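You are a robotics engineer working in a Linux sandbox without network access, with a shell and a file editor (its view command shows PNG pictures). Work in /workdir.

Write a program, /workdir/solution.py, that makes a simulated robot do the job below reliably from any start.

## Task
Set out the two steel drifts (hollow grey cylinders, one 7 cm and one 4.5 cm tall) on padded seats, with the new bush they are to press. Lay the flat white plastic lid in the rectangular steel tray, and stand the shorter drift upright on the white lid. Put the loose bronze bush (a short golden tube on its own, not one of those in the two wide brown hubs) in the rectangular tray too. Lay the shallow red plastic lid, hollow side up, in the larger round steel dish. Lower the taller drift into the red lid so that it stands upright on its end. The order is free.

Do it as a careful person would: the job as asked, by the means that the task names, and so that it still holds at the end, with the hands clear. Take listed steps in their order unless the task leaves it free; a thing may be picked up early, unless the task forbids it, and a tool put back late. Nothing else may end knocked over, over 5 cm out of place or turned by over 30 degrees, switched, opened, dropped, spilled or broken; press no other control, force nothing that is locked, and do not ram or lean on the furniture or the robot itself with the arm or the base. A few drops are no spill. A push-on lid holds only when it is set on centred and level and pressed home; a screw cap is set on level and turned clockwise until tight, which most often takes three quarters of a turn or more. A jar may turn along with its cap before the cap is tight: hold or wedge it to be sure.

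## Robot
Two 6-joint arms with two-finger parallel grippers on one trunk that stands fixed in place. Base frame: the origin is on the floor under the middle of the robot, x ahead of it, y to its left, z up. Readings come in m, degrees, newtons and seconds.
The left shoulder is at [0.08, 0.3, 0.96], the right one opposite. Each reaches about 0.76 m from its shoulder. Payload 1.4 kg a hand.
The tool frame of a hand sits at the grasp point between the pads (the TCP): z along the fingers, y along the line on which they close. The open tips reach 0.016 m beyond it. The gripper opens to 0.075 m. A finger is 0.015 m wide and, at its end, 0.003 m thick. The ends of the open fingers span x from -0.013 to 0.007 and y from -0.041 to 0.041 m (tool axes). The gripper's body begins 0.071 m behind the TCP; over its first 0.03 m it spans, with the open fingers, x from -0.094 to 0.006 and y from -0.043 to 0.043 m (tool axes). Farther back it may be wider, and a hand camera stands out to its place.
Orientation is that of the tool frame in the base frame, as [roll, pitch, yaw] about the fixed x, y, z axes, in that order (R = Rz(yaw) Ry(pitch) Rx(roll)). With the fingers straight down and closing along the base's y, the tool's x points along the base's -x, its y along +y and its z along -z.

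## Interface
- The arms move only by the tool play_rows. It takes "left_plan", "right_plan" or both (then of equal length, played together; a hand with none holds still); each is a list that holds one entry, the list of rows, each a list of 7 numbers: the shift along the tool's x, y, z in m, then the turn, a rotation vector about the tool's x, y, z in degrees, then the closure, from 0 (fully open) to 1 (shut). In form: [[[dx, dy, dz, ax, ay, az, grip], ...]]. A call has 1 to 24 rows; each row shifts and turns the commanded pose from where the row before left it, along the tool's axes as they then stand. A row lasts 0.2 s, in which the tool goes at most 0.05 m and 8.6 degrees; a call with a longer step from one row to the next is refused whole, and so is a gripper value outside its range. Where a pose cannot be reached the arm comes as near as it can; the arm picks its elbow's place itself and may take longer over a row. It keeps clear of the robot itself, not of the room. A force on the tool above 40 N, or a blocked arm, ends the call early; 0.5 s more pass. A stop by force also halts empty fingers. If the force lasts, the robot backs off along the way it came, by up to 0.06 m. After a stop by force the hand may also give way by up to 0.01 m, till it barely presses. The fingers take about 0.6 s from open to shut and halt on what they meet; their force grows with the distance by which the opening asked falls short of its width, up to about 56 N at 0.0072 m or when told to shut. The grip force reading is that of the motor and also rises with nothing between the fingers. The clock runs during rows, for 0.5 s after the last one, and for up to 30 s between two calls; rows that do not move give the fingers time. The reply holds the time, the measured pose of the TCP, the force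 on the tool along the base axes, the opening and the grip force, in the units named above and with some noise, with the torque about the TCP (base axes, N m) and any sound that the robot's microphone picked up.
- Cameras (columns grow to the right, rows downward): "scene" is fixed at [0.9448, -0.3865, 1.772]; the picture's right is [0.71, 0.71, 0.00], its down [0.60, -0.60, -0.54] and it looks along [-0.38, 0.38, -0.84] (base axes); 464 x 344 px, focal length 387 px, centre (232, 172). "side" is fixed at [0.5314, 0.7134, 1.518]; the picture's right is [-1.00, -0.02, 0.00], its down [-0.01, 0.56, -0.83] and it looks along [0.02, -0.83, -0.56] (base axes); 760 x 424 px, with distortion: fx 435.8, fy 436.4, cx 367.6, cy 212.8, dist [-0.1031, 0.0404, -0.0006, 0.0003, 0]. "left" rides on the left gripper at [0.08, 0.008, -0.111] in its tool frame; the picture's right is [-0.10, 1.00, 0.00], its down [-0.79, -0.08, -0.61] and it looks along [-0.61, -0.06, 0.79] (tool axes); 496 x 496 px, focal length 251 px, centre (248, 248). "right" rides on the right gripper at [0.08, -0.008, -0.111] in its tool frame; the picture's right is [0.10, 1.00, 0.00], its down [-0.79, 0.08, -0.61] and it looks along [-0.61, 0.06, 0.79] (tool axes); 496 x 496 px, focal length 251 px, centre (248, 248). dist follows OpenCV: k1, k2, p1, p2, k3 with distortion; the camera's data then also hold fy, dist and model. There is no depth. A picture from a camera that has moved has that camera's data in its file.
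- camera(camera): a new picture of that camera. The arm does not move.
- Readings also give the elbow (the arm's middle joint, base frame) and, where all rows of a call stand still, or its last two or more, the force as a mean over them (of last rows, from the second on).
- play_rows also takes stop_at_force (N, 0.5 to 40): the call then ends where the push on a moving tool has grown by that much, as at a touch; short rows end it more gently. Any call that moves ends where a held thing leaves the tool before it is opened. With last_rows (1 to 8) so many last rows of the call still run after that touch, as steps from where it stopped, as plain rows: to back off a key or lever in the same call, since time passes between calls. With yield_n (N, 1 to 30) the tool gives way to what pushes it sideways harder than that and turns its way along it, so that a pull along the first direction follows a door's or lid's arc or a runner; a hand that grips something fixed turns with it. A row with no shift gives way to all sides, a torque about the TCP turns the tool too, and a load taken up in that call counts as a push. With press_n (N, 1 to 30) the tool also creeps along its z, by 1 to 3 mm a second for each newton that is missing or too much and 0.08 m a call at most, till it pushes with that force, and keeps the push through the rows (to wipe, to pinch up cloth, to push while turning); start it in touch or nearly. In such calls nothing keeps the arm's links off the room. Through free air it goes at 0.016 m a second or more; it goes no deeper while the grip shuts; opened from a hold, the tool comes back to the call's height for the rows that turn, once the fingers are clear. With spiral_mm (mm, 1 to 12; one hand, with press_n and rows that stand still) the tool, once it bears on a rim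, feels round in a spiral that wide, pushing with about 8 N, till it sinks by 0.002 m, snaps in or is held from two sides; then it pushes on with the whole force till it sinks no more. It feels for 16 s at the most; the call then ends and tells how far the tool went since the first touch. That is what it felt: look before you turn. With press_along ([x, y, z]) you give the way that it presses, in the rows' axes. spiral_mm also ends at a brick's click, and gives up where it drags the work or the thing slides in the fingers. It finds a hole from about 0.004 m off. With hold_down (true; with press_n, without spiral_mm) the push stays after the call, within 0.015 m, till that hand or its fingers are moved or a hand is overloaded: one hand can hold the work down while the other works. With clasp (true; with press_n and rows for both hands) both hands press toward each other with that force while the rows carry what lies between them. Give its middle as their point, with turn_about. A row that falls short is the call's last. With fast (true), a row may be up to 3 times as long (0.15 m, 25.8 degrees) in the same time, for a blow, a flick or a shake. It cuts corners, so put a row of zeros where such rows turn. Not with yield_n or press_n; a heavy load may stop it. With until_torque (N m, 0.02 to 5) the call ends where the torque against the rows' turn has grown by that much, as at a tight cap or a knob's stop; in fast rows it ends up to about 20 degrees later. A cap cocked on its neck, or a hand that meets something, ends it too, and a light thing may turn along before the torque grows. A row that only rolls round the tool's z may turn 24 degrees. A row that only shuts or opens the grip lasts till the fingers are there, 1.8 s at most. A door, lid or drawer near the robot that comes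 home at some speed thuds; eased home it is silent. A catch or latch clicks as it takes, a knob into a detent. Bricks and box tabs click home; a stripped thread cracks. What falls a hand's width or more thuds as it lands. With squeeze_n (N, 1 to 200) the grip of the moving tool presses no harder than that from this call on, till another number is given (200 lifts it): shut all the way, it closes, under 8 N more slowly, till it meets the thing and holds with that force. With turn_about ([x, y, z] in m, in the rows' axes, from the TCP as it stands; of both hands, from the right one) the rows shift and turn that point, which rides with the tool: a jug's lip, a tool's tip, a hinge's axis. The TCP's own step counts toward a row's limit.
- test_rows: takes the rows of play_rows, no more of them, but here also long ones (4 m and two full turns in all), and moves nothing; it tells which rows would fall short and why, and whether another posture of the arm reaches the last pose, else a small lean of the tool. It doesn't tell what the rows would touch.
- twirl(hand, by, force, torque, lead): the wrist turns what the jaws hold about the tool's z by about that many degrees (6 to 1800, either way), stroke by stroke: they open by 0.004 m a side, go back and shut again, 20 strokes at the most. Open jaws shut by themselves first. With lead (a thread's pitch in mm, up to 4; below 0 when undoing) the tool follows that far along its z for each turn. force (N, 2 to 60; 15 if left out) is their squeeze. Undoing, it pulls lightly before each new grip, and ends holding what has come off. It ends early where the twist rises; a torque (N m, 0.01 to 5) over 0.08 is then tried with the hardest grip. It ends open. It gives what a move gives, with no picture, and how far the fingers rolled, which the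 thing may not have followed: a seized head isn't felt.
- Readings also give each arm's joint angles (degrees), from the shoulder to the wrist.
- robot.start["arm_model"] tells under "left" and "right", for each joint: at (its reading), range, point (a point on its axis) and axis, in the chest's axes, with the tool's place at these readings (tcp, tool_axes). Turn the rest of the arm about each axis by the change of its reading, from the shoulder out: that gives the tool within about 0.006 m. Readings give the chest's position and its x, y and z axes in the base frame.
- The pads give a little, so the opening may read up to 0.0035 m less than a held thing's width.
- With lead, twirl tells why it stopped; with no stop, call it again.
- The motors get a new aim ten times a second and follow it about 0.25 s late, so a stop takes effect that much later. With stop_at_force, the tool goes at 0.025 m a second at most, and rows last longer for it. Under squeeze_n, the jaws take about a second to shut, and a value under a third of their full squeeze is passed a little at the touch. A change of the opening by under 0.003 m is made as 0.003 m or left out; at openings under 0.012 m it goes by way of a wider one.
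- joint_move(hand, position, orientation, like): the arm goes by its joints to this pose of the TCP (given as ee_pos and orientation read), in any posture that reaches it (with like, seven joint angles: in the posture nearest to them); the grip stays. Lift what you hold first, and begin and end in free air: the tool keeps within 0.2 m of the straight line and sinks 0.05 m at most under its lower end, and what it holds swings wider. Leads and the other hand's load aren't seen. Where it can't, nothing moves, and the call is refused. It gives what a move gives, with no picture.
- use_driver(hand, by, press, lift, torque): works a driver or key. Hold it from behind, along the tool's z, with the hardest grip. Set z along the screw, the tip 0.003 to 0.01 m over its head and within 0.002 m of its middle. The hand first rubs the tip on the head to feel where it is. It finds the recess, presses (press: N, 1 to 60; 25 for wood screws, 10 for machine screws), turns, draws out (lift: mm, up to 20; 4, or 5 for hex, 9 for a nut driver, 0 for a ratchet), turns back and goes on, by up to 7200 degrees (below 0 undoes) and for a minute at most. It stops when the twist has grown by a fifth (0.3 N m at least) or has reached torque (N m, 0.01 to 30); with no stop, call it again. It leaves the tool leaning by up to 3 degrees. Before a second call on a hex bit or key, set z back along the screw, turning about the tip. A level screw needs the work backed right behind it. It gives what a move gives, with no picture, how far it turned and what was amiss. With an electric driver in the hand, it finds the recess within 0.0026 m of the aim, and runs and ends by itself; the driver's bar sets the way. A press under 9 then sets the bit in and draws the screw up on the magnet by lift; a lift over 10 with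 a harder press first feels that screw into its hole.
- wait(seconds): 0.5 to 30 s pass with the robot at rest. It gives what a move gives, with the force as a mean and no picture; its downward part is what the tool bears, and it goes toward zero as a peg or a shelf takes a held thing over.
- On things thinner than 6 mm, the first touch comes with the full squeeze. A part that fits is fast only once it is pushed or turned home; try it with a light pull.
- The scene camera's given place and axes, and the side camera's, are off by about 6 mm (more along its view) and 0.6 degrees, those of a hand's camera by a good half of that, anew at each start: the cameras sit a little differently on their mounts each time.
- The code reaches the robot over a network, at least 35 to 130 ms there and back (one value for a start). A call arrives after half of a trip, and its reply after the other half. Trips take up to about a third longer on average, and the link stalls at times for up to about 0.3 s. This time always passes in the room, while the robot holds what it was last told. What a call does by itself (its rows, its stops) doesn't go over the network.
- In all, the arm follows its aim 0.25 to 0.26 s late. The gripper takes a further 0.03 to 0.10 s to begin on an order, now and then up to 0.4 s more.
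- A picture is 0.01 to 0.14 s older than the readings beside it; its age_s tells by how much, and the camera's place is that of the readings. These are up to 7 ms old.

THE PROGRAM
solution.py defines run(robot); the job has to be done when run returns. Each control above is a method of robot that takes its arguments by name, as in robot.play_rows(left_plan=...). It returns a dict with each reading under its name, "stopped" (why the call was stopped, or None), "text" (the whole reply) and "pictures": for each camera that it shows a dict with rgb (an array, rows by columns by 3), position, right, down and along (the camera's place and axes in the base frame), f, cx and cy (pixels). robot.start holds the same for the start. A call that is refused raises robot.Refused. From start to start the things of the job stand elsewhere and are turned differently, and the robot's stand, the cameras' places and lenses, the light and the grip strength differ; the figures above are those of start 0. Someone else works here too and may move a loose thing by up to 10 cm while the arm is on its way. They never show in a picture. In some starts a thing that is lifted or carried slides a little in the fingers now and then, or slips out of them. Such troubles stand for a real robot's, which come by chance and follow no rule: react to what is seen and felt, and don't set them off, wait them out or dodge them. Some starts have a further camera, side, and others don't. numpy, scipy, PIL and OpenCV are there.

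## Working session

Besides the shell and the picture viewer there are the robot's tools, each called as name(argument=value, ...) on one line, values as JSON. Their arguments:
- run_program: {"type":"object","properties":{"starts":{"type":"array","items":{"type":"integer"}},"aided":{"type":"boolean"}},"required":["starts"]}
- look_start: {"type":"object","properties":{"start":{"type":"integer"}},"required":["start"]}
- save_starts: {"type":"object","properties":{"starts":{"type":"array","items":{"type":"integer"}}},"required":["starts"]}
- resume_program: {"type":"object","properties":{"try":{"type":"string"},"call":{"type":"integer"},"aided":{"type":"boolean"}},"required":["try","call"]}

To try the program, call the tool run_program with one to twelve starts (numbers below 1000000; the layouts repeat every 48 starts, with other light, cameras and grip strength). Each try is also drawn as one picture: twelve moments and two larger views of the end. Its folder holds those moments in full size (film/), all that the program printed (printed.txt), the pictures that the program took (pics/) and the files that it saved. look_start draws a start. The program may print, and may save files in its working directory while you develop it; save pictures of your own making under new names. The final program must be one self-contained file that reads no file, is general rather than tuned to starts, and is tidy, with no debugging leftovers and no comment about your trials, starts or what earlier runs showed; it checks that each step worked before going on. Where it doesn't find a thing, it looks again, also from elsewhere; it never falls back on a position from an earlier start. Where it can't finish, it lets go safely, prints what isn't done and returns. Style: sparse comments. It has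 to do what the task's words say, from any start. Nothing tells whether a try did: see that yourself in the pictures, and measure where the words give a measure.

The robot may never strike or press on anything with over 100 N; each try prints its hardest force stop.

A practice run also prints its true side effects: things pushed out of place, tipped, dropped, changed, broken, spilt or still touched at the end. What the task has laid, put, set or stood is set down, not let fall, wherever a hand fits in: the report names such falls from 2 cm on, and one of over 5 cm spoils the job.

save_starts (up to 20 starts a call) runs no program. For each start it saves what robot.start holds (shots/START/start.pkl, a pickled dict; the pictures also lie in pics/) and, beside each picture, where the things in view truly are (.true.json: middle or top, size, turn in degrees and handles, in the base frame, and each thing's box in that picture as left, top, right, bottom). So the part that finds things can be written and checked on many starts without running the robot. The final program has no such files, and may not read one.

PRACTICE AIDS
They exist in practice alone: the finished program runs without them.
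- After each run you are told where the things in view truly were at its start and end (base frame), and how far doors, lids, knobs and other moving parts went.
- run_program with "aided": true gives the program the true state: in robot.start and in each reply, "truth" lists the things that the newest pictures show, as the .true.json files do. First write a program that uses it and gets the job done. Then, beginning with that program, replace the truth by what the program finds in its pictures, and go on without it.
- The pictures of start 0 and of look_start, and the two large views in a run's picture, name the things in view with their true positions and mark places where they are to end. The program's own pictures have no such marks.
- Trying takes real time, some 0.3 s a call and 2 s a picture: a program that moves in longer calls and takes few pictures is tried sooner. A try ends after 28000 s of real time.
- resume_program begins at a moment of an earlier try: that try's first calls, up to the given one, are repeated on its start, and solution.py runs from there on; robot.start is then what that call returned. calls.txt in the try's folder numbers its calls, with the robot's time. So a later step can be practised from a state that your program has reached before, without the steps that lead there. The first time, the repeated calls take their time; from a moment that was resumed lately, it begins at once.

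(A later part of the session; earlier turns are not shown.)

run_program(starts=[100,101,102,103,104,105,106,107], aided=true)

```text
start 100: the program ran to its end; ended at 602 s after 327 calls; force stops 0; side effects: drift tipped; picture: runs/027_start100/film.png
truly, at the start (base frame, m): tub lid middle [0.536, -0.245, 0.902], turned -84.0 degrees; steel parts tray top [0.68, -0.13, 0.902], turned -90.0 degrees; bush drift middle [0.525, -0.01, 0.922], turned -170.0 degrees; spare bronze bush middle [0.54, -0.13, 0.91], turned -90.0 degrees; red lid middle [0.542, 0.197, 0.906], turned -140.0 degrees; dish top [0.68, 0.09, 0.914], turned -90.0 degrees; bush drift middle [0.561, 0.068, 0.935], turned -72.0 degrees; red lid top [0.542, 0.197, 0.904], turned -140.0 degrees; hex key middle [0.654, -0.484, 0.902], turned -175.0 degrees; steel parts tray middle [0.68, -0.13, 0.928], turned -90.0 degrees; steel parts dish middle [0.68, 0.09, 0.921], turned -90.0 degrees; ring pliers middle [0.794, -0.478, 0.906], turned -90.0 degrees; pliers handle middle [0.781, -0.526, 0.906], turned to -0.0 degrees (shut 0.0, open 24.0); funnel middle [0.83, 0.19, 0.962], turned -90.0 degrees
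truly, at the end (base frame, m): tub lid middle [0.684, -0.101, 0.906], turned -99.0 degrees; steel parts tray top [0.665, -0.131, 0.902], turned -85.0 degrees; bush drift middle [0.696, -0.099, 0.931], turned -173.0 degrees; spare bronze bush middle [0.657, -0.167, 0.914], turned -100.0 degrees; red lid middle [0.697, 0.096, 0.92], turned -139.0 degrees; dish top [0.68, 0.09, 0.914], turned -90.0 degrees; bush drift middle [0.638, 0.081, 0.944], turned -67.0 degrees; red lid top [0.697, 0.096, 0.918], turned -139.0 degrees; steel parts tray middle [0.665, -0.131, 0.928], turned -85.0 degrees; hex key middle [0.654, -0.484, 0.902], turned -175.0 degrees; steel parts dish middle [0.68, 0.09, 0.921], turned -90.0 degrees
truly, parts that move: pliers handle turns from 0 (shut) to 24 (open) degrees: -0 at the start, -0 to -0 on the way, -0 at the end; test key slides from 0 (shut) to 2 (open) mm: -0 at the start, -0 to -0 on the way, -0 at the end; tester on key slides from 0 (shut) to 2 (open) mm: -0 at the start, -0 to -0 on the way, -0 at the end
Setback: the short drift is not where it was.
Setback: the right hand was stopped.
Setback: the left hand was stopped.
pending ['tall drift']

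start 101: the program ran to its end; ended at 2252 s after 963 calls; force stops 2, the hardest at 40 N; side effects: drift tipped; parts tray was pushed out of place; picture: runs/027_start101/film.png
truly, at the start (base frame, m): tub lid middle [0.534, -0.302, 0.902], turned 159.0 degrees; steel parts tray top [0.68, -0.18, 0.902], turned -90.0 degrees; bush drift middle [0.564, -0.098, 0.922], turned -140.0 degrees; spare bronze bush middle [0.54, -0.18, 0.91], turned -90.0 degrees; red lid middle [0.608, 0.233, 0.906], turned 43.0 degrees; dish top [0.68, 0.04, 0.914], turned -90.0 degrees; bush drift middle [0.562, 0.124, 0.935], turned 143.0 degrees; red lid top [0.608, 0.233, 0.904], turned 43.0 degrees; hex key middle [0.654, -0.534, 0.902], turned -175.0 degrees; steel parts dish middle [0.68, 0.04, 0.921], turned -90.0 degrees
truly, at the end (base frame, m): tub lid middle [0.625, -0.134, 0.906], turned 167.0 degrees; steel parts tray top [0.603, -0.15, 0.902], turned -104.0 degrees; bush drift middle [0.57, -0.078, 0.921], turned 166.0 degrees; spare bronze bush middle [0.608, -0.19, 0.914], turned -107.0 degrees; red lid middle [0.698, 0.026, 0.92], turned -2.0 degrees; dish top [0.68, 0.04, 0.914], turned -90.0 degrees; bush drift middle [0.699, 0.029, 0.953], turned 141.0 degrees; red lid top [0.698, 0.026, 0.918], turned -2.0 degrees; steel parts dish middle [0.68, 0.04, 0.921], turned -90.0 degrees
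truly, parts that move: pliers handle turns from 0 (shut) to 24 (open) degrees: -0 at the start, -0 to -0 on the way, -0 at the end; test key slides from 0 (shut) to 2 (open) mm: -0 at the start, -0 to -0 on the way, -0 at the end; tester on key slides from 0 (shut) to 2 (open) mm: -0 at the start, -0 to -0 on the way, -0 at the end; bath heat key slides from 0 (shut) to 2 (open) mm: -0 at the start, -0 to -0 on the way, -0 at the end; bath start key slides from 0 (shut) to 2 (open) mm: -0 at the start, -0 to -0 on the way, -0 at the end
Setback: the right hand was stopped.
Setback: the left hand was stopped.
Setback: the short drift is not between the fingers.
Setback: the short drift is not between the fingers.
Setback: no room to take the short drift.
Setback: the short drift is not between the fingers.
Setback: the short drift is not between the fingers.
Setback: the short drift is not between the fingers.
Setback: the right hand was stopped.
Setback: the short drift is not between the fingers.
Setback: the short drift is not between the fingers.
Setback: the short drift is not between the fingers.
Setback: the right hand was stopped.
Setback: the short drift is not where it was.
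Setback: the short drift is not where it was.
Setback: the short drift is not between the fingers.
Setback: the short drift is not between the fingers.
Setback: the short drift is not between the fingers.
Setback: the short drift is not between the fingers.
Setback: the short drift is not between the fingers.
Setback: the short drift is not between the fingers.
Setback: the short drift is not between the fingers.
pending ['short drift']

start 102: the program ran to its end; ended at 580 s after 339 calls; force stops 0; side effects: none; picture: runs/027_start102/film.png
truly, at the start (base frame, m): tub lid middle [0.58, -0.252, 0.902], turned 32.0 degrees; steel parts tray top [0.73, -0.13, 0.902], turned -90.0 degrees; bush drift middle [0.597, -0.069, 0.922], turned -142.0 degrees; spare bronze bush middle [0.59, -0.13, 0.91], turned -90.0 degrees; red lid middle [0.664, 0.309, 0.906], turned -12.0 degrees; dish top [0.73, 0.09, 0.914], turned -90.0 degrees; bush drift middle [0.55, 0.165, 0.935], turned 15.0 degrees; red lid top [0.664, 0.309, 0.904], turned -12.0 degrees; hex key middle [0.704, -0.484, 0.902], turned -175.0 degrees; steel parts tray middle [0.73, -0.13, 0.928], turned -90.0 degrees; steel parts dish middle [0.73, 0.09, 0.921], turned -90.0 degrees
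truly, at the end (base frame, m): tub lid middle [0.742, -0.106, 0.906], turned 40.0 degrees; steel parts tray top [0.723, -0.129, 0.902], turned -86.0 degrees; bush drift middle [0.734, -0.104, 0.931], turned -131.0 degrees; spare bronze bush middle [0.715, -0.17, 0.914], turned -77.0 degrees; red lid middle [0.747, 0.071, 0.92], turned -23.0 degrees; dish top [0.731, 0.091, 0.914], turned -89.0 degrees; bush drift middle [0.749, 0.069, 0.953], turned 59.0 degrees; red lid top [0.747, 0.071, 0.918], turned -23.0 degrees; hex key middle [0.704, -0.484, 0.902], turned -175.0 degrees; steel parts tray middle [0.723, -0.129, 0.928], turned -86.0 degrees; steel parts dish middle [0.731, 0.091, 0.921], turned -89.0 degrees
truly, parts that move: pliers handle turns from 0 (shut) to 24 (open) degrees: -0 at the start, -0 to -0 on the way, -0 at the end; test key slides from 0 (shut) to 2 (open) mm: -0 at the start, -0 to -0 on the way, -0 at the end; tester on key slides from 0 (shut) to 2 (open) mm: -0 at the start, -0 to -0 on the way, -0 at the end; bath heat key slides from 0 (shut) to 2 (open) mm: -0 at the start, -0 to -0 on the way, -0 at the end; bath start key slides from 0 (shut) to 2 (open) mm: -0 at the start, -0 to -0 on the way, -0 at the end; pump hub bush slides from 0 (shut) to 15 (open) mm: 0 at the start, 0 to 0 on the way, 0 at the end
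Setback: the right hand was stopped.
Setback: the left hand was stopped.
Setback: the bush is not where it was.
pending []

start 103: the program ran to its end; ended at 1037 s after 573 calls; force stops 1, the hardest at 40 N; side effects: none; picture: runs/027_start103/film.png
truly, at the start (base frame, m): tub lid middle [0.433, -0.229, 0.902], turned 164.0 degrees; steel parts tray top [0.58, -0.13, 0.902], turned -90.0 degrees; bush drift middle [0.464, -0.022, 0.922], turned 117.0 degrees; spare bronze bush middle [0.44, -0.13, 0.91], turned -90.0 degrees; red lid middle [0.569, 0.272, 0.906], turned 19.0 degrees; dish top [0.58, 0.09, 0.914], turned -90.0 degrees; bush drift middle [0.405, 0.038, 0.935], turned 122.0 degrees; red lid top [0.569, 0.272, 0.904], turned 19.0 degrees; hex key middle [0.554, -0.484, 0.902], turned -175.0 degrees; steel parts tray middle [0.58, -0.13, 0.928], turned -90.0 degrees; steel parts dish middle [0.58, 0.09, 0.921], turned -90.0 degrees; ring pliers middle [0.694, -0.478, 0.906], turned -90.0 degrees; funnel middle [0.73, 0.19, 0.962], turned -90.0 degrees; pliers handle middle [0.681, -0.526, 0.906], turned to -0.0 degrees (shut 0.0, open 24.0)
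truly, at the end (base frame, m): tub lid middle [0.571, -0.097, 0.906], turned 148.0 degrees; steel parts tray top [0.555, -0.132, 0.902], turned -81.0 degrees; bush drift middle [0.57, -0.094, 0.931], turned -174.0 degrees; spare bronze bush middle [0.554, -0.165, 0.914], turned -106.0 degrees; red lid middle [0.573, 0.088, 0.92], turned 10.0 degrees; dish top [0.58, 0.09, 0.914], turned -90.0 degrees; bush drift middle [0.583, 0.083, 0.953], turned 171.0 degrees; red lid top [0.573, 0.088, 0.918], turned 10.0 degrees; steel parts tray middle [0.555, -0.132, 0.928], turned -81.0 degrees; hex key middle [0.554, -0.484, 0.902], turned -175.0 degrees; steel parts dish middle [0.58, 0.09, 0.921], turned -90.0 degrees
truly, parts that move: pliers handle turns from 0 (shut) to 24 (open) degrees: -0 at the start, -0 to -0 on the way, -0 at the end; test key slides from 0 (shut) to 2 (open) mm: -0 at the start, -0 to -0 on the way, -0 at the end; tester on key slides from 0 (shut) to 2 (open) mm: -0 at the start, -0 to -0 on the way, -0 at the end; bath heat key slides from 0 (shut) to 2 (open) mm: -0 at the start, -0 to -0 on the way, -0 at the end; bath start key slides from 0 (shut) to 2 (open) mm: -0 at the start, -0 to -0 on the way, -0 at the end; pump hub bush slides from 0 (shut) to 15 (open) mm: 0 at the start, 0 to 0 on the way, 0 at the end; sun gear bush slides from 0 (shut) to 15 (open) mm: 0 at the start, 0 to 0 on the way, 0 at the end
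Setback: the right hand was stopped.
Setback: the left hand was stopped.
Setback: the left hand was stopped.
Setback: the short drift is not where it was.
Setback: the tray is not where it was.
Setback: the tall drift is not between the fingers.
Setback: the tall drift is not between the fingers.
Setback: the tall drift is not between the fingers.
Setback: the left hand was stopped.
pending []

start 104: the program ran to its end; ended at 2583 s after 980 calls; force stops 1, the hardest at 40 N; side effects: gel lid on the floor; drift on the floor; parts tray was pushed out of place; parts tray was dropped, not set down; picture: runs/027_start104/film.png
truly, at the start (base frame, m): tub lid middle [0.531, -0.169, 0.902], turned 59.0 degrees; steel parts tray top [0.68, -0.03, 0.902], turned -90.0 degrees; bush drift middle [0.537, 0.028, 0.922], turned -56.0 degrees; spare bronze bush middle [0.54, -0.03, 0.91], turned -90.0 degrees; red lid middle [0.517, 0.205, 0.906], turned 17.0 degrees; dish top [0.666, 0.201, 0.914], turned -164.0 degrees; bush drift middle [0.502, 0.124, 0.935], turned 135.0 degrees; red lid top [0.517, 0.205, 0.904], turned 17.0 degrees; hex key middle [0.654, -0.384, 0.902], turned -175.0 degrees; steel parts dish middle [0.666, 0.201, 0.921], turned -164.0 degrees; ring pliers middle [0.794, -0.378, 0.906], turned -90.0 degrees; steel parts tray middle [0.68, -0.03, 0.928], turned -90.0 degrees; pliers handle middle [0.781, -0.426, 0.906], turned to -0.0 degrees (shut 0.0, open 24.0); funnel middle [0.83, 0.29, 0.962], turned -90.0 degrees
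truly, at the end (base frame, m): steel parts tray top [0.358, 0.031, 0.002], turned 138.0 degrees; spare bronze bush middle [0.446, 0.021, 0.018], turned -41.0 degrees; red lid middle [0.697, 0.208, 0.92], turned 9.0 degrees; dish top [0.666, 0.201, 0.914], turned -164.0 degrees; bush drift middle [0.706, 0.206, 0.953], turned -24.0 degrees; red lid top [0.697, 0.208, 0.918], turned 9.0 degrees; hex key middle [0.654, -0.384, 0.902], turned -175.0 degrees; steel parts dish middle [0.666, 0.201, 0.921], turned -164.0 degrees; ring pliers middle [0.794, -0.378, 0.906], turned -90.0 degrees
truly, parts that move: pliers handle turns from 0 (shut) to 24 (open) degrees: -0 at the start, -0 to -0 on the way, -0 at the end; test key slides from 0 (shut) to 2 (open) mm: -0 at the start, -0 to -0 on the way, -0 at the end; tester on key slides from 0 (shut) to 2 (open) mm: -0 at the start, -0 to -0 on the way, -0 at the end
Setback: the left hand was stopped.
Setback: the left hand was stopped.
Setback: the short drift is not between the fingers.
Setback: the short drift is not between the fingers.
Setback: the short drift is not between the fingers.
Setback: the short drift is not between the fingers.
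Setback: the short drift is not between the fingers.
Setback: the short drift is not between the fingers.
Setback: the short drift is not between the fingers.
Setback: the short drift is not between the fingers.
Setback: the short drift is not where it was.
Setback: the short drift is not where it was.
Setback: the short drift is not between the fingers.
Setback: the short drift is not between the fingers.
Setback: the short drift is not between the fingers.
Setback: the short drift is not between the fingers.
Setback: no room to take the short drift.
Setback: the short drift is not between the fingers.
Setback: the right hand was stopped.
Setback: the short drift is not between the fingers.
Setback: the short drift is not between the fingers.
Setback: the short drift is not between the fingers.
Setback: the right hand was stopped.
pending ['white lid', 'bush', 'short drift']

start 105: the program ran to its end; ended at 2493 s after 1058 calls; force stops 2, the hardest at 40 N; side effects: parts tray was pushed out of place; picture: runs/027_start105/film.png
truly, at the start (base frame, m): tub lid middle [0.588, -0.239, 0.902], turned 83.0 degrees; steel parts tray top [0.73, -0.08, 0.902], turned -90.0 degrees; bush drift middle [0.576, 0.009, 0.922], turned 65.0 degrees; spare bronze bush middle [0.59, -0.08, 0.91], turned -90.0 degrees; red lid middle [0.71, 0.268, 0.906], turned -92.0 degrees; dish top [0.708, 0.131, 0.914], turned -9.0 degrees; bush drift middle [0.564, 0.245, 0.935], turned -28.0 degrees; red lid top [0.71, 0.268, 0.904], turned -92.0 degrees; hex key middle [0.704, -0.434, 0.902], turned -175.0 degrees; steel parts dish middle [0.708, 0.131, 0.921], turned -9.0 degrees; steel parts tray middle [0.73, -0.08, 0.928], turned -90.0 degrees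; ring pliers middle [0.844, -0.428, 0.906], turned -90.0 degrees
truly, at the end (base frame, m): tub lid middle [0.706, -0.092, 0.906], turned 8.0 degrees; steel parts tray top [0.731, -0.063, 0.902], turned -153.0 degrees; bush drift middle [0.771, 0.007, 0.926], turned -67.0 degrees; spare bronze bush middle [0.711, -0.064, 0.923], turned -70.0 degrees; red lid middle [0.724, 0.119, 0.92], turned -80.0 degrees; dish top [0.708, 0.132, 0.914], turned -9.0 degrees; bush drift middle [0.728, 0.12, 0.953], turned -148.0 degrees; red lid top [0.724, 0.119, 0.918], turned -80.0 degrees; hex key middle [0.704, -0.434, 0.902], turned -175.0 degrees; steel parts dish middle [0.708, 0.132, 0.921], turned -9.0 degrees
truly, parts that move: pliers handle turns from 0 (shut) to 24 (open) degrees: -0 at the start, -0 to -0 on the way, -0 at the end; test key slides from 0 (shut) to 2 (open) mm: -0 at the start, -0 to -0 on the way, -0 at the end; tester on key slides from 0 (shut) to 2 (open) mm: -0 at the start, -0 to -0 on the way, -0 at the end; bath heat key slides from 0 (shut) to 2 (open) mm: -0 at the start, -0 to -0 on the way, -0 at the end; bath start key slides from 0 (shut) to 2 (open) mm: -0 at the start, -0 to -0 on the way, -0 at the end
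Setback: the right hand was stopped.
Setback: the left hand was stopped.
Setback: the right hand was stopped.
Setback: the short drift is not between the fingers.
Setback: the short drift is not between the fingers.
Setback: the short drift is not where it was.
Setback: the short drift is not between the fingers.
Setback: the short drift is not where it was.
Setback: the left hand was stopped.
Setback: the short drift is not where it was.
Setback: the short drift is not where it was.
Setback: the short drift is not where it was.
Setback: the short drift is not where it was.
Setback: the short drift is not where it was.
Setback: the short drift is not between the fingers.
Setback: the short drift is not between the fingers.
Setback: the short drift is not between the fingers.
Setback: no room to take the short drift.
Setback: no room to take the short drift.
Setback: the short drift is not between the fingers.
Setback: the short drift is not between the fingers.
Setback: the bush is not where it was.
Setback: the bush is not where it was.
Setback: the bush is not where it was.
Setback: the bush is not where it was.
pending ['bush', 'short drift']

start 106: the program ran to its end; ended at 2393 s after 985 calls; force stops 28, the hardest at 40 N; side effects: drift tipped; drift was dropped, not set down; picture: runs/027_start106/film.png
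truly, at the start (base frame, m): tub lid middle [0.526, -0.232, 0.902], turned -178.0 degrees; steel parts tray top [0.68, -0.13, 0.902], turned -90.0 degrees; bush drift middle [0.562, -0.055, 0.922], turned -5.0 degrees; spare bronze bush middle [0.54, -0.13, 0.91], turned -90.0 degrees; red lid middle [0.56, 0.228, 0.906], turned 103.0 degrees; dish top [0.68, 0.09, 0.914], turned -90.0 degrees; bush drift middle [0.505, 0.049, 0.935], turned -22.0 degrees; red lid top [0.56, 0.228, 0.904], turned 103.0 degrees; hex key middle [0.654, -0.484, 0.902], turned -175.0 degrees; steel parts tray middle [0.68, -0.13, 0.928], turned -90.0 degrees; steel parts dish middle [0.68, 0.09, 0.921], turned -90.0 degrees; ring pliers middle [0.794, -0.478, 0.906], turned -90.0 degrees; pliers handle middle [0.781, -0.526, 0.906], turned to -0.0 degrees (shut 0.0, open 24.0); funnel middle [0.83, 0.19, 0.962], turned -90.0 degrees
truly, at the end (base frame, m): tub lid middle [0.657, -0.102, 0.906], turned -166.0 degrees; steel parts tray top [0.638, -0.123, 0.902], turned -87.0 degrees; bush drift middle [0.588, -0.102, 0.921], turned -177.0 degrees; spare bronze bush middle [0.655, -0.167, 0.914], turned -113.0 degrees; red lid middle [0.676, 0.117, 0.92], turned 121.0 degrees; dish top [0.68, 0.09, 0.914], turned -90.0 degrees; bush drift middle [0.685, 0.113, 0.953], turned -3.0 degrees; red lid top [0.676, 0.117, 0.918], turned 121.0 degrees; steel parts dish middle [0.68, 0.09, 0.921], turned -90.0 degrees; funnel middle [0.83, 0.19, 0.962], turned -90.0 degrees; steel parts tray middle [0.638, -0.123, 0.928], turned -87.0 degrees; paint brush middle [0.85, 0.43, 0.908], turned -85.0 degrees; hex key middle [0.654, -0.484, 0.902], turned -175.0 degrees; servo cover middle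 [0.83, 0.05, 0.906], turned -90.0 degrees
truly, parts that move: pliers handle turns from 0 (shut) to 24 (open) degrees: -0 at the start, -0 to -0 on the way, -0 at the end; test key slides from 0 (shut) to 2 (open) mm: -0 at the start, -0 to -0 on the way, -0 at the end; tester on key slides from 0 (shut) to 2 (open) mm: -0 at the start, -0 to -0 on the way, -0 at the end; bath heat key slides from 0 (shut) to 2 (open) mm: -0 at the start, -0 to -0 on the way, -0 at the end
Setback: the short drift is not where it was.
Setback: the right hand was stopped.
Setback: the left hand was stopped.
Setback: the tall drift is not between the fingers.
Setback: the right hand was stopped.
Setback: the right hand was stopped.
Setback: the right hand was stopped.
Setback: the short drift is not where it was.
Setback: the left hand was stopped.
Setback: the short drift is not where it was.
Setback: the left hand was stopped.
Setback: the right hand was stopped.
Setback: the right hand was stopped.
Setback: the right hand was stopped.
Setback: the right hand was stopped.
Setback: the right hand was stopped.
Setback: the short drift is not where it was.
Setback: the short drift is not between the fingers.
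Setback: the short drift is not between the fingers.
Setback: the short drift is not between the fingers.
Setback: the short drift is not between the fingers.
Setback: the short drift is not between the fingers.
Setback: the short drift is not between the fingers.
Setback: the right hand was stopped.
Setback: the short drift is not between the fingers.
Setback: the short drift is not between the fingers.
Setback: the short drift is not between the fingers.
Setback: the short drift is not between the fingers.
Setback: the short drift is not between the fingers.
Setback: the short drift is not between the fingers.
Setback: the right hand was stopped.
Setback: the short drift is not between the fingers.
Setback: the right hand was stopped.
Setback: the short drift is not between the fingers.
Setback: the right hand was stopped.
pending ['short drift']

start 107: the program ran to its end; ended at 1071 s after 589 calls; force stops 8, the hardest at 40 N; side effects: drift tipped; parts tray was pushed out of place; drift is still touched; picture: runs/027_start107/film.png
truly, at the start (base frame, m): tub lid middle [0.55, -0.2, 0.902], turned -90.0 degrees; steel parts tray top [0.68, -0.08, 0.902], turned -90.0 degrees; bush drift middle [0.517, -0.005, 0.922], turned -125.0 degrees; spare bronze bush middle [0.54, -0.08, 0.91], turned -90.0 degrees; red lid middle [0.607, 0.351, 0.906], turned -134.0 degrees; dish top [0.68, 0.14, 0.914], turned -90.0 degrees; bush drift middle [0.514, 0.21, 0.935], turned 8.0 degrees; red lid top [0.607, 0.351, 0.904], turned -134.0 degrees; hex key middle [0.654, -0.434, 0.902], turned -175.0 degrees; steel parts dish middle [0.68, 0.14, 0.921], turned -90.0 degrees; steel parts tray middle [0.68, -0.08, 0.928], turned -90.0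 degrees; ring pliers middle [0.794, -0.428, 0.906], turned -90.0 degrees; pliers handle middle [0.781, -0.476, 0.906], turned to -0.0 degrees (shut 0.0, open 24.0); funnel middle [0.83, 0.24, 0.962], turned -90.0 degrees
truly, at the end (base frame, m): tub lid middle [0.594, -0.083, 0.906], turned -43.0 degrees; steel parts tray top [0.58, -0.102, 0.902], turned -58.0 degrees; bush drift middle [0.352, -0.3, 1.066], turned -65.0 degrees; spare bronze bush middle [0.584, -0.14, 0.914], turned -81.0 degrees; red lid middle [0.694, 0.121, 0.92], turned 172.0 degrees; dish top [0.678, 0.14, 0.914], turned -92.0 degrees; bush drift middle [0.699, 0.12, 0.953], turned 68.0 degrees; red lid top [0.694, 0.121, 0.918], turned 172.0 degrees; steel parts tray middle [0.58, -0.102, 0.928], turned -58.0 degrees; hex key middle [0.654, -0.434, 0.902], turned -175.0 degrees; steel parts dish middle [0.678, 0.14, 0.921], turned -92.0 degrees
truly, parts that move: pliers handle turns from 0 (shut) to 24 (open) degrees: -0 at the start, -0 to -0 on the way, -0 at the end; test key slides from 0 (shut) to 2 (open) mm: -0 at the start, -0 to -0 on the way, -0 at the end; tester on key slides from 0 (shut) to 2 (open) mm: -0 at the start, -0 to -0 on the way, -0 at the end; bath heat key slides from 0 (shut) to 2 (open) mm: -0 at the start, -0 to -0 on the way, -0 at the end; bath start key slides from 0 (shut) to 2 (open) mm: -0 at the start, -0 to -0 on the way, -0 at the end
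Setback: the right hand was stopped.
Setback: the left hand was stopped.
Setback: the right hand was stopped.
Setback: the right hand was stopped.
Setback: the short drift is not between the fingers.
Setback: the right hand was stopped.
Setback: the right hand was stopped.
Setback: the left hand was stopped.
Setback: the left hand was stopped.
Setback: the right hand was stopped.
Setback: the right hand was stopped.
Setback: no room to put the short drift down.
Setback: no room to put the short drift down.
Setback: no room to put the short drift down.
Setback: no room to put the short drift down.
Setback: no room to put the short drift down.
Setback: no room to put the short drift down.
Setback: no room to put the short drift down.
Setback: no room to put the short drift down.
Setback: no room to put the short drift down.
Setback: no room to put the short drift down.
Setback: no room to put the short drift down.
Setback: no room to put the short drift down.
Setback: no room to put the short drift down.
Setback: no room to put the short drift down.
Setback: no room to put the short drift down.
Setback: no room to put the short drift down.
Setback: no room to put the short drift down.
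Setback: no room to put the short drift down.
Setback: no room to put the short drift down.
Setback: no room to put the short drift down.
Setback: no room to put the short drift down.
Setback: no room to put the short drift down.
Setback: no room to put the short drift down.
Setback: no room to put the short drift down.
Setback: no room to put the short drift down.
pending ['short drift']
```

```bash
cd /workdir; awk '/DROP/{f=1} f' runs/027_start101/out.txt | grep -v "^   see" | cut -c1-210 | sed -n 1,60p
```

```text
DROP 114 short drift [ 0.692 -0.142  0.996]
#114 SETBACK the right hand was stopped
SURVEY 131 tr19(4,-5) di18(1,-5) re33(3,-4) ta19(2,-3) wh17(4,2) bu48(-1,-2) sh13(1,-4)T90/90 missing []
#131 OPTION red lid left seat_goal 0.0091 [0.605 0.23  0.918] az-7 t49 0.0750 0.0680
  grasp #145 l [0.6087 0.233  0.9196] t49.5 err [2. 1. 2.] F [ 3. -1.  1.] gap 0.0666 21.6 slack 118/110
#148 plan red lid seat_goal 0.0091 [0.676 0.037 0.942] az-15 t55
#150 plan red lid seat_goal 0.0091 [0.676 0.037 0.942] az-15 t55
  release #159 l [0.6769 0.0386 0.9409] t55.5 err [ 1.  2. -1.] F [ 2. -2.  2.] gap 0.075 0.0 slack 21/14
SURVEY 169 tr14(4,-5) di14(2,-3) ta21(3,-3) wh15(4,1) bu30(0,-1) sh11(2,-3)T90/90 re29(2,-3) missing []
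#169 OPTION tall drift left seat_goal 0.0115 [0.56  0.123 0.958] az-20 t58 0.0750 0.0320
  grasp #180 l [0.5646 0.1171 0.9604] t58.7 err [ 3. -2.  3.] F [-2.  1.  1.] gap 0.0306 57.2 slack 154/145
#185 plan tall drift seat_goal 0.0120 [0.677 0.038 0.978] az-23 t59
DROP 186 tall drift [0.672 0.043 1.049]
#186 SETBACK the left hand was stopped
SURVEY 203 tr21(2,-2) di18(1,-5) wh16(5,-0) bu36(1,-1) sh10(2,-3)T90/90 re34(-1,-3) ta23(2,-4) missing []
#203 OPTION tall drift left seat_goal 0.0112 [0.662 0.077 0.97 ] az-20 t64 0.0750 0.0320
  grasp #217 l [0.666  0.0749 0.9751] t64.9 err [ 2. -1.  5.] F [0. 1. 3.] gap 0.0307 57.1 slack 69/62
#223 plan tall drift seat_goal 0.0120 [0.69  0.026 0.979] az-23 t65
#225 plan tall drift seat_goal 0.0120 [0.69  0.026 0.979] az-23 t65
  bear_down #234 l [0.6952 0.0245 0.9784] t67.2 err [ 5. -2. 13.] F [ 5. -2.  2.] gap 0.0307 56.8 slack 30/25
  release #235 l [0.699  0.0231 0.984 ] t69.0 err [ 8. -3. 18.] F [ 7. -3.  1.] gap 0.0597 0.0 slack 31/25
SURVEY 245 tr14(3,-3) di10(2,-4) wh14(5,-0) bu30(1,-3) sh10(2,-3)T90/90 re20(2,-4) ta4(1,-3) missing []
#245 OPTION short drift right turning_goal 0.0026 [ 0.621 -0.101  0.929] az53 t36 0.0750 0.0360
  grasp #260 r [ 0.6206 -0.1038  0.9319] t36.4 err [2. 0. 3.] F [4. 1. 2.] gap 0.0389 56.9 slack 5/12
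#260 SETBACK the short drift is not between the fingers
SURVEY 279 tr21(5,-2) di14(1,-4) wh15(3,-0) bu48(1,-4) re23(0,-3) ta9(2,-2) sh6(3,-3)T90/90 missing []
#279 OPTION short drift right turning_goal 0.0054 [ 0.614 -0.123  0.925] az58 t37 0.0750 0.0360
  grasp #294 r [ 0.6171 -0.1209  0.9328] t38.4 err [6. 2. 7.] F [ 0. -0. -0.] gap 0.038 56.8 slack 13/17
#294 SETBACK the short drift is not between the fingers
SURVEY 312 tr21(6,-2) di12(2,-3) wh25(8,-1) bu44(-0,-1) re19(1,-5) ta10(4,-2) sh4(0,-2)T90/90 missing []
#312 OPTION short drift right seat_goal -0.0006 [ 0.62  -0.112  0.933] az58 t25 0.0750 0.0360
#324 SETBACK no room to take the short drift
SURVEY 335 tr15(4,-4) di8(2,-4) wh15(6,1) bu29(-1,-2) re17(1,-5) ta5(2,0) sh1(4,-1)T90/90 missing []
#335 OPTION short drift right turning_goal 0.0057 [ 0.613 -0.116  0.925] az49 t32 0.0750 0.0360
  grasp #350 r [ 0.6097 -0.1186  0.9279] t31.9 err [ 0. -1.  3.] F [-4. -1. -2.] gap 0.0385 56.5 slack 6/11
#350 SETBACK the short drift is not between the fingers
SURVEY 368 tr21(5,-3) di11(2,-3) wh30(7,-2) bu47(-1,-4) re20(1,-5) ta8(4,-1) sh5(-4,3)T90/90 missing []
#368 OPTION short drift right turning_goal 0.0060 [ 0.601 -0.115  0.926] az48 t35 0.0550 0.0360
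  grasp #383 r [ 0.6077 -0.1225  0.9271] t34.9 err [1. 1. 1.] F [5. 1. 1.] gap 0.0389 57.3 slack 19/24
#383 SETBACK the short drift is not between the fingers
SURVEY 401 tr23(4,-4) di12(3,-3) wh32(5,-0) bu45(-2,-1) re22(1,-4) ta9(4,-2) sh9(5,-1)T90/90 missing []
#401 OPTION short drift right turning_goal 0.0056 [ 0.608 -0.1    0.926] az51 t34 0.0750 0.0360
  grasp #430 r [ 0.6087 -0.1437  1.0383] t40.9 err [  3. -42. 111.] F [-6. -2. -2.] gap 0.0 40.6 slack 1/3
#430 SETBACK the short drift is not between the fingers
SURVEY 449 tr26(5,-3) di13(3,-3) wh19(5,-1) bu25(-2,-2) re22(1,-4) ta2(4,0) sh6(4,-3)T90/90 missing []
#449 OPTION short drift right turning_goal 0.0055 [ 0.604 -0.115  0.927] az54 t33 0.0750 0.0360
   STOP 470 stopped in row 18 (right hand): the force on the tool passed its limit at 40 N (the readings are from after the stop); the commanded pose is
#470 SETBACK the right hand was stopped
SURVEY 480 tr4(5,-3) di8(4,-4) wh10(5,-1) bu22(-1,-3) re16(1,-3) ta5(2,2) sh5(6,-5)T90/90 missing []
#480 OPTION short drift right turning_goal 0.0049 [ 0.609 -0.098  0.926] az52 t35 0.0750 0.0360
  grasp #498 r [ 0.6053 -0.0967  0.9281] t35.3 err [2. 0. 2.] F [ 2. -0.  0.] gap 0.0374 57.6 slack 5/12
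#498 SETBACK the short drift is not between the fingers
SURVEY 515 tr2(11,-4) di15(3,-1) wh24(12,-1) bu6(7,-3) re22(2,-2) ta7(3,0) sh7(6,-2)T90/90 missing []
#515 OPTION short drift right turning_goal 0.0050 [ 0.595 -0.106  0.928] az60 t33 0.0750 0.0360
  grasp #532 r [ 0.5966 -0.1098  0.9305] t32.8 err [ 3. -1.  3.] F [-1. -2. -1.] gap 0.0374 57.1 slack 4/5
#532 SETBACK the short drift is not between the fingers
SURVEY 548 tr17(6,-2) di14(4,-1) wh31(6,-1) bu48(-2,-4) re20(3,-2) ta6(3,-2) sh8(4,-1)T90/90 missing []
#548 OPTION short drift right turning_goal 0.0060 [ 0.593 -0.091  0.925] az50 t33 0.0650 0.0360
  grasp #583 r [ 0.5985 -0.2972  1.0973] t43.5 err [   4. -204.  170.] F [-3.  0.  0.] gap 0.0 38.4 slack 0/-0
#583 SETBACK the short drift is not between the fingers
```

```bash
cd /workdir; for s in 104 105 106; do echo == $s; awk '/DROP/{f=1} f' runs/027_start$s/out.txt | grep -E "OPTION sh|SETB|grasp|DROP|STOP" | cut -c1-150 | sed -n 1,22p; done
```

```text
== 104
DROP 108 short drift [ 0.673 -0.005  1.02 ]
#108 SETBACK the left hand was stopped
  grasp #134 l [0.5139 0.2015 0.9225] t43.7 err [4. 0. 4.] F [-0.  1.  1.] gap 0.0629 18.4 slack 163/165
  grasp #173 l [0.4978 0.1203 0.9583] t48.8 err [ 0.  0. -1.] F [0. 0. 2.] gap 0.0313 54.1 slack 161/161
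DROP 178 tall drift [0.662 0.2   1.032]
#178 SETBACK the left hand was stopped
#195 OPTION short drift left lying_goal -0.0006 [ 0.608 -0.035  0.923] az-51 t47 0.0750 0.0360
  grasp #207 l [ 0.6132 -0.0389  0.9296] t49.5 err [ 6. -4.  7.] F [ 8. -5.  2.] gap 0.0027 54.7 slack 11/11
#207 SETBACK the short drift is not between the fingers
#223 OPTION short drift right lying_goal 0.0023 [ 0.688 -0.086  0.923] az30 t51 0.0750 0.0360
  grasp #238 r [ 0.6888 -0.0831  0.9265] t52.2 err [1. 3. 4.] F [3. 1. 2.] gap 0.0381 53.8 slack 2/8
#238 SETBACK the short drift is not between the fingers
#255 OPTION short drift right lying_goal 0.0024 [ 0.678 -0.093  0.926] az15 t48 0.0750 0.0360
  grasp #270 r [ 0.6774 -0.0892  0.9276] t48.8 err [-1.  3.  2.] F [-5. -0. -2.] gap 0.0383 53.8 slack 6/13
#270 SETBACK the short drift is not between the fingers
#287 OPTION short drift right lying_goal 0.0004 [ 0.667 -0.089  0.926] az5 t45 0.0750 0.0360
  grasp #303 r [ 0.6662 -0.0866  0.9322] t45.0 err [1. 2. 6.] F [-4. -2.  0.] gap 0.0381 54.2 slack 3/6
#303 SETBACK the short drift is not between the fingers
#320 OPTION short drift right lying_goal 0.0043 [ 0.673 -0.095  0.927] az1 t48 0.0750 0.0360
  grasp #337 r [ 0.6715 -0.0931  0.93  ] t48.1 err [-0.  1.  3.] F [5. 2. 0.] gap 0.0392 54.4 slack 9/16
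#337 SETBACK the short drift is not between the fingers
#354 OPTION short drift right lying_goal 0.0044 [ 0.673 -0.096  0.927] az-0 t47 0.0750 0.0360
== 105
DROP 74 short drift [ 0.714 -0.089  1.045]
#74 SETBACK the right hand was stopped
  grasp #105 l [0.7045 0.2755 0.9206] t49.4 err [1. 1. 3.] F [-6. -0. -0.] gap 0.0618 16.7 slack 16/16
  grasp #144 l [0.5597 0.2478 0.9584] t58.2 err [ 0. -1.  1.] F [-3.  0.  1.] gap 0.0311 57.9 slack 175/174
DROP 149 tall drift [0.705 0.136 1.038]
#149 SETBACK the left hand was stopped
  grasp #180 l [0.6479 0.1667 0.9742] t35.5 err [2. 1. 1.] F [ 2. -1.  1.] gap 0.0305 58.0 slack 49/47
  grasp #219 l [0.572  0.0767 0.9607] t61.9 err [ 2. -2.  4.] F [-2.  2.  0.] gap 0.0305 57.7 slack 133/137
#246 OPTION short drift right seat_goal 0.0019 [ 0.657 -0.021  0.943] az67 t62 0.0750 0.0360
   STOP 254 stopped in row 1 (right hand): the force on the tool passed its limit at 40 N (the readings are from after the stop); the commanded pose i
#254 SETBACK the right hand was stopped
#263 OPTION short drift right seat_goal 0.0026 [ 0.655 -0.021  0.939] az64 t62 0.0750 0.0360
  grasp #279 r [ 0.6599 -0.0206  0.9468] t62.3 err [ 4. -1.  8.] F [5. 1. 2.] gap 0.0038 57.9 slack 15/8
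#279 SETBACK the short drift is not between the fingers
#294 OPTION short drift right seat_goal 0.0001 [0.696 0.007 0.939] az22 t62 0.0750 0.0360
  grasp #311 r [0.7017 0.007  0.9433] t63.0 err [ 4. -1.  5.] F [-4. -3. -0.] gap 0.0464 57.9 slack 14/2
#311 SETBACK the short drift is not between the fingers
#330 OPTION short drift right seat_goal 0.0052 [0.683 0.002 0.944] az27 t59 0.0750 0.0360
#334 SETBACK the short drift is not where it was
#343 OPTION short drift right seat_goal 0.0049 [ 0.676 -0.01   0.94 ] az54 t62 0.0750 0.0360
  grasp #359 r [ 0.6786 -0.0078  0.9466] t62.8 err [2. 2. 7.] F [7. 2. 2.] gap 0.0027 58.6 slack 12/7
#359 SETBACK the short drift is not between the fingers
== 106
DROP 136 short drift [ 0.688 -0.098  1.026]
#136 SETBACK the right hand was stopped
  grasp #164 l [0.5571 0.2276 0.9202] t43.0 err [ 1. -0.  1.] F [-3.  1. -0.] gap 0.0621 19.1 slack 138/129
  grasp #202 l [0.5023 0.0494 0.9625] t55.7 err [ 2. -1.  5.] F [0. 1. 3.] gap 0.0306 50.4 slack 160/157
DROP 207 tall drift [0.676 0.08  1.048]
#207 SETBACK the left hand was stopped
  grasp #234 l [0.6471 0.0784 0.961 ] t48.1 err [-0. -0.  5.] F [-7.  3. -1.] gap 0.0218 2.4 slack 14/10
#234 SETBACK the tall drift is not between the fingers
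   STOP 235 stopped in row 1 (left hand): the held thing left the tool; the commanded pose is now the measured one
  grasp #269 l [0.6845 0.0747 0.9441] t56.8 err [ 4. -3.  9.] F [-1.  0.  1.] gap 0.0304 51.1 slack 9/7
  grasp #312 l [0.5233 0.3168 0.9243] t29.1 err [1. 0. 0.] F [-4. -2.  0.] gap 0.0307 50.4 slack 63/59
#339 OPTION short drift right turning_goal 0.0018 [ 0.632 -0.113  0.935] az44 t41 0.0750 0.0450
   STOP 345 stopped in row 2 (right hand): the force on the tool passed its limit at 40 N (the readings are from after the stop); the commanded pose i
#345 SETBACK the right hand was stopped
   STOP 346 stopped in row 10 (right hand): the force on the tool passed its limit at 40 N (the readings are from after the stop); the commanded pose 
#354 OPTION short drift right turning_goal 0.0035 [ 0.619 -0.111  0.925] az69 t42 0.0750 0.0360
   STOP 357 stopped in row 3 (right hand): the force on the tool passed its limit at 40 N (the readings are from after the stop); the commanded pose i
#357 SETBACK the right hand was stopped
   STOP 358 stopped in row 9 (right hand): the force on the tool passed its limit at 40 N (the readings are from after the stop); the commanded pose i
#367 OPTION short drift right turning_goal 0.0036 [ 0.62  -0.111  0.925] az70 t44 0.0750 0.0360
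   STOP 370 stopped in row 3 (right hand): the force on the tool passed its limit at 40 N (the readings are from after the stop); the commanded pose i
#370 SETBACK the right hand was stopped
```

```bash
cd /workdir; ls runs/027_start101/pics | sed -n 40,80p | tr '\n' ' '; cat dev/pm.py; grep -n "" runs/027_start101/calls.txt | sed -n 246,264p | cut -c1-200
```

```text
080_right.png 090_right.json 090_right.png 092_right.json 092_right.png 097_right.json 097_right.png 1001_left.json 1001_left.png 1006_right.json 1006_right.png 1010_right.json 1010_right.png 1014_scene.json 1014_scene.png 1015_side.json 1015_side.png 107_right.json 107_right.png 109_left.json 109_left.png 113_right.json 113_right.png 116_scene.json 116_scene.png 117_side.json 117_side.png 120_right.json 120_right.png 125_right.json 125_right.png 136_right.json 136_right.png 142_left.json 142_left.png 146_left.json 146_left.png 151_right.json 151_right.png 153_right.json 153_right.png import sys,cv2,glob,numpy as np
run=sys.argv[1]; names=sys.argv[2].split(','); cols=int(sys.argv[3]); H=int(sys.argv[4]) if len(sys.argv)>4 else 496
ims=[]
for n in names:
  for f in sorted(glob.glob(f'runs/{run}*/pics/{n}*.png')):
    im=cv2.imread(f); im=cv2.resize(im,(int(im.shape[1]*H/im.shape[0]),H),interpolation=cv2.INTER_AREA if H<im.shape[0] else cv2.INTER_CUBIC)
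    cv2.putText(im,f.split('/')[-1][:-4],(5,20),0,0.6,(0,255,255),2); ims.append(im)
rows=[np.hstack(ims[i:i+cols]) for i in range(0,len(ims),cols)]
w=max(r.shape[1] for r in rows)
cv2.imwrite('dev/m.png',np.vstack([cv2.copyMakeBorder(r,0,0,0,w-r.shape[1],0) for r in rows]))
246:246 465.9 s play_rows
247:247 471.4 s play_rows
248:248 474.6 s play_rows
249:249 474.7 s camera
250:250 476.3 s play_rows
251:251 480.5 s play_rows
252:252 481.5 s play_rows
253:253 482.5 s play_rows
254:254 483.5 s play_rows
255:255 484.5 s play_rows
256:256 484.6 s camera
257:257 487.4 s play_rows
258:258 488.4 s play_rows
259:259 489.2 s play_rows
260:260 494.8 s play_rows
261:261 495.5 s play_rows
262:262 496.5 s play_rows
263:263 501.9 s play_rows
264:264 503.1 s play_rows
```

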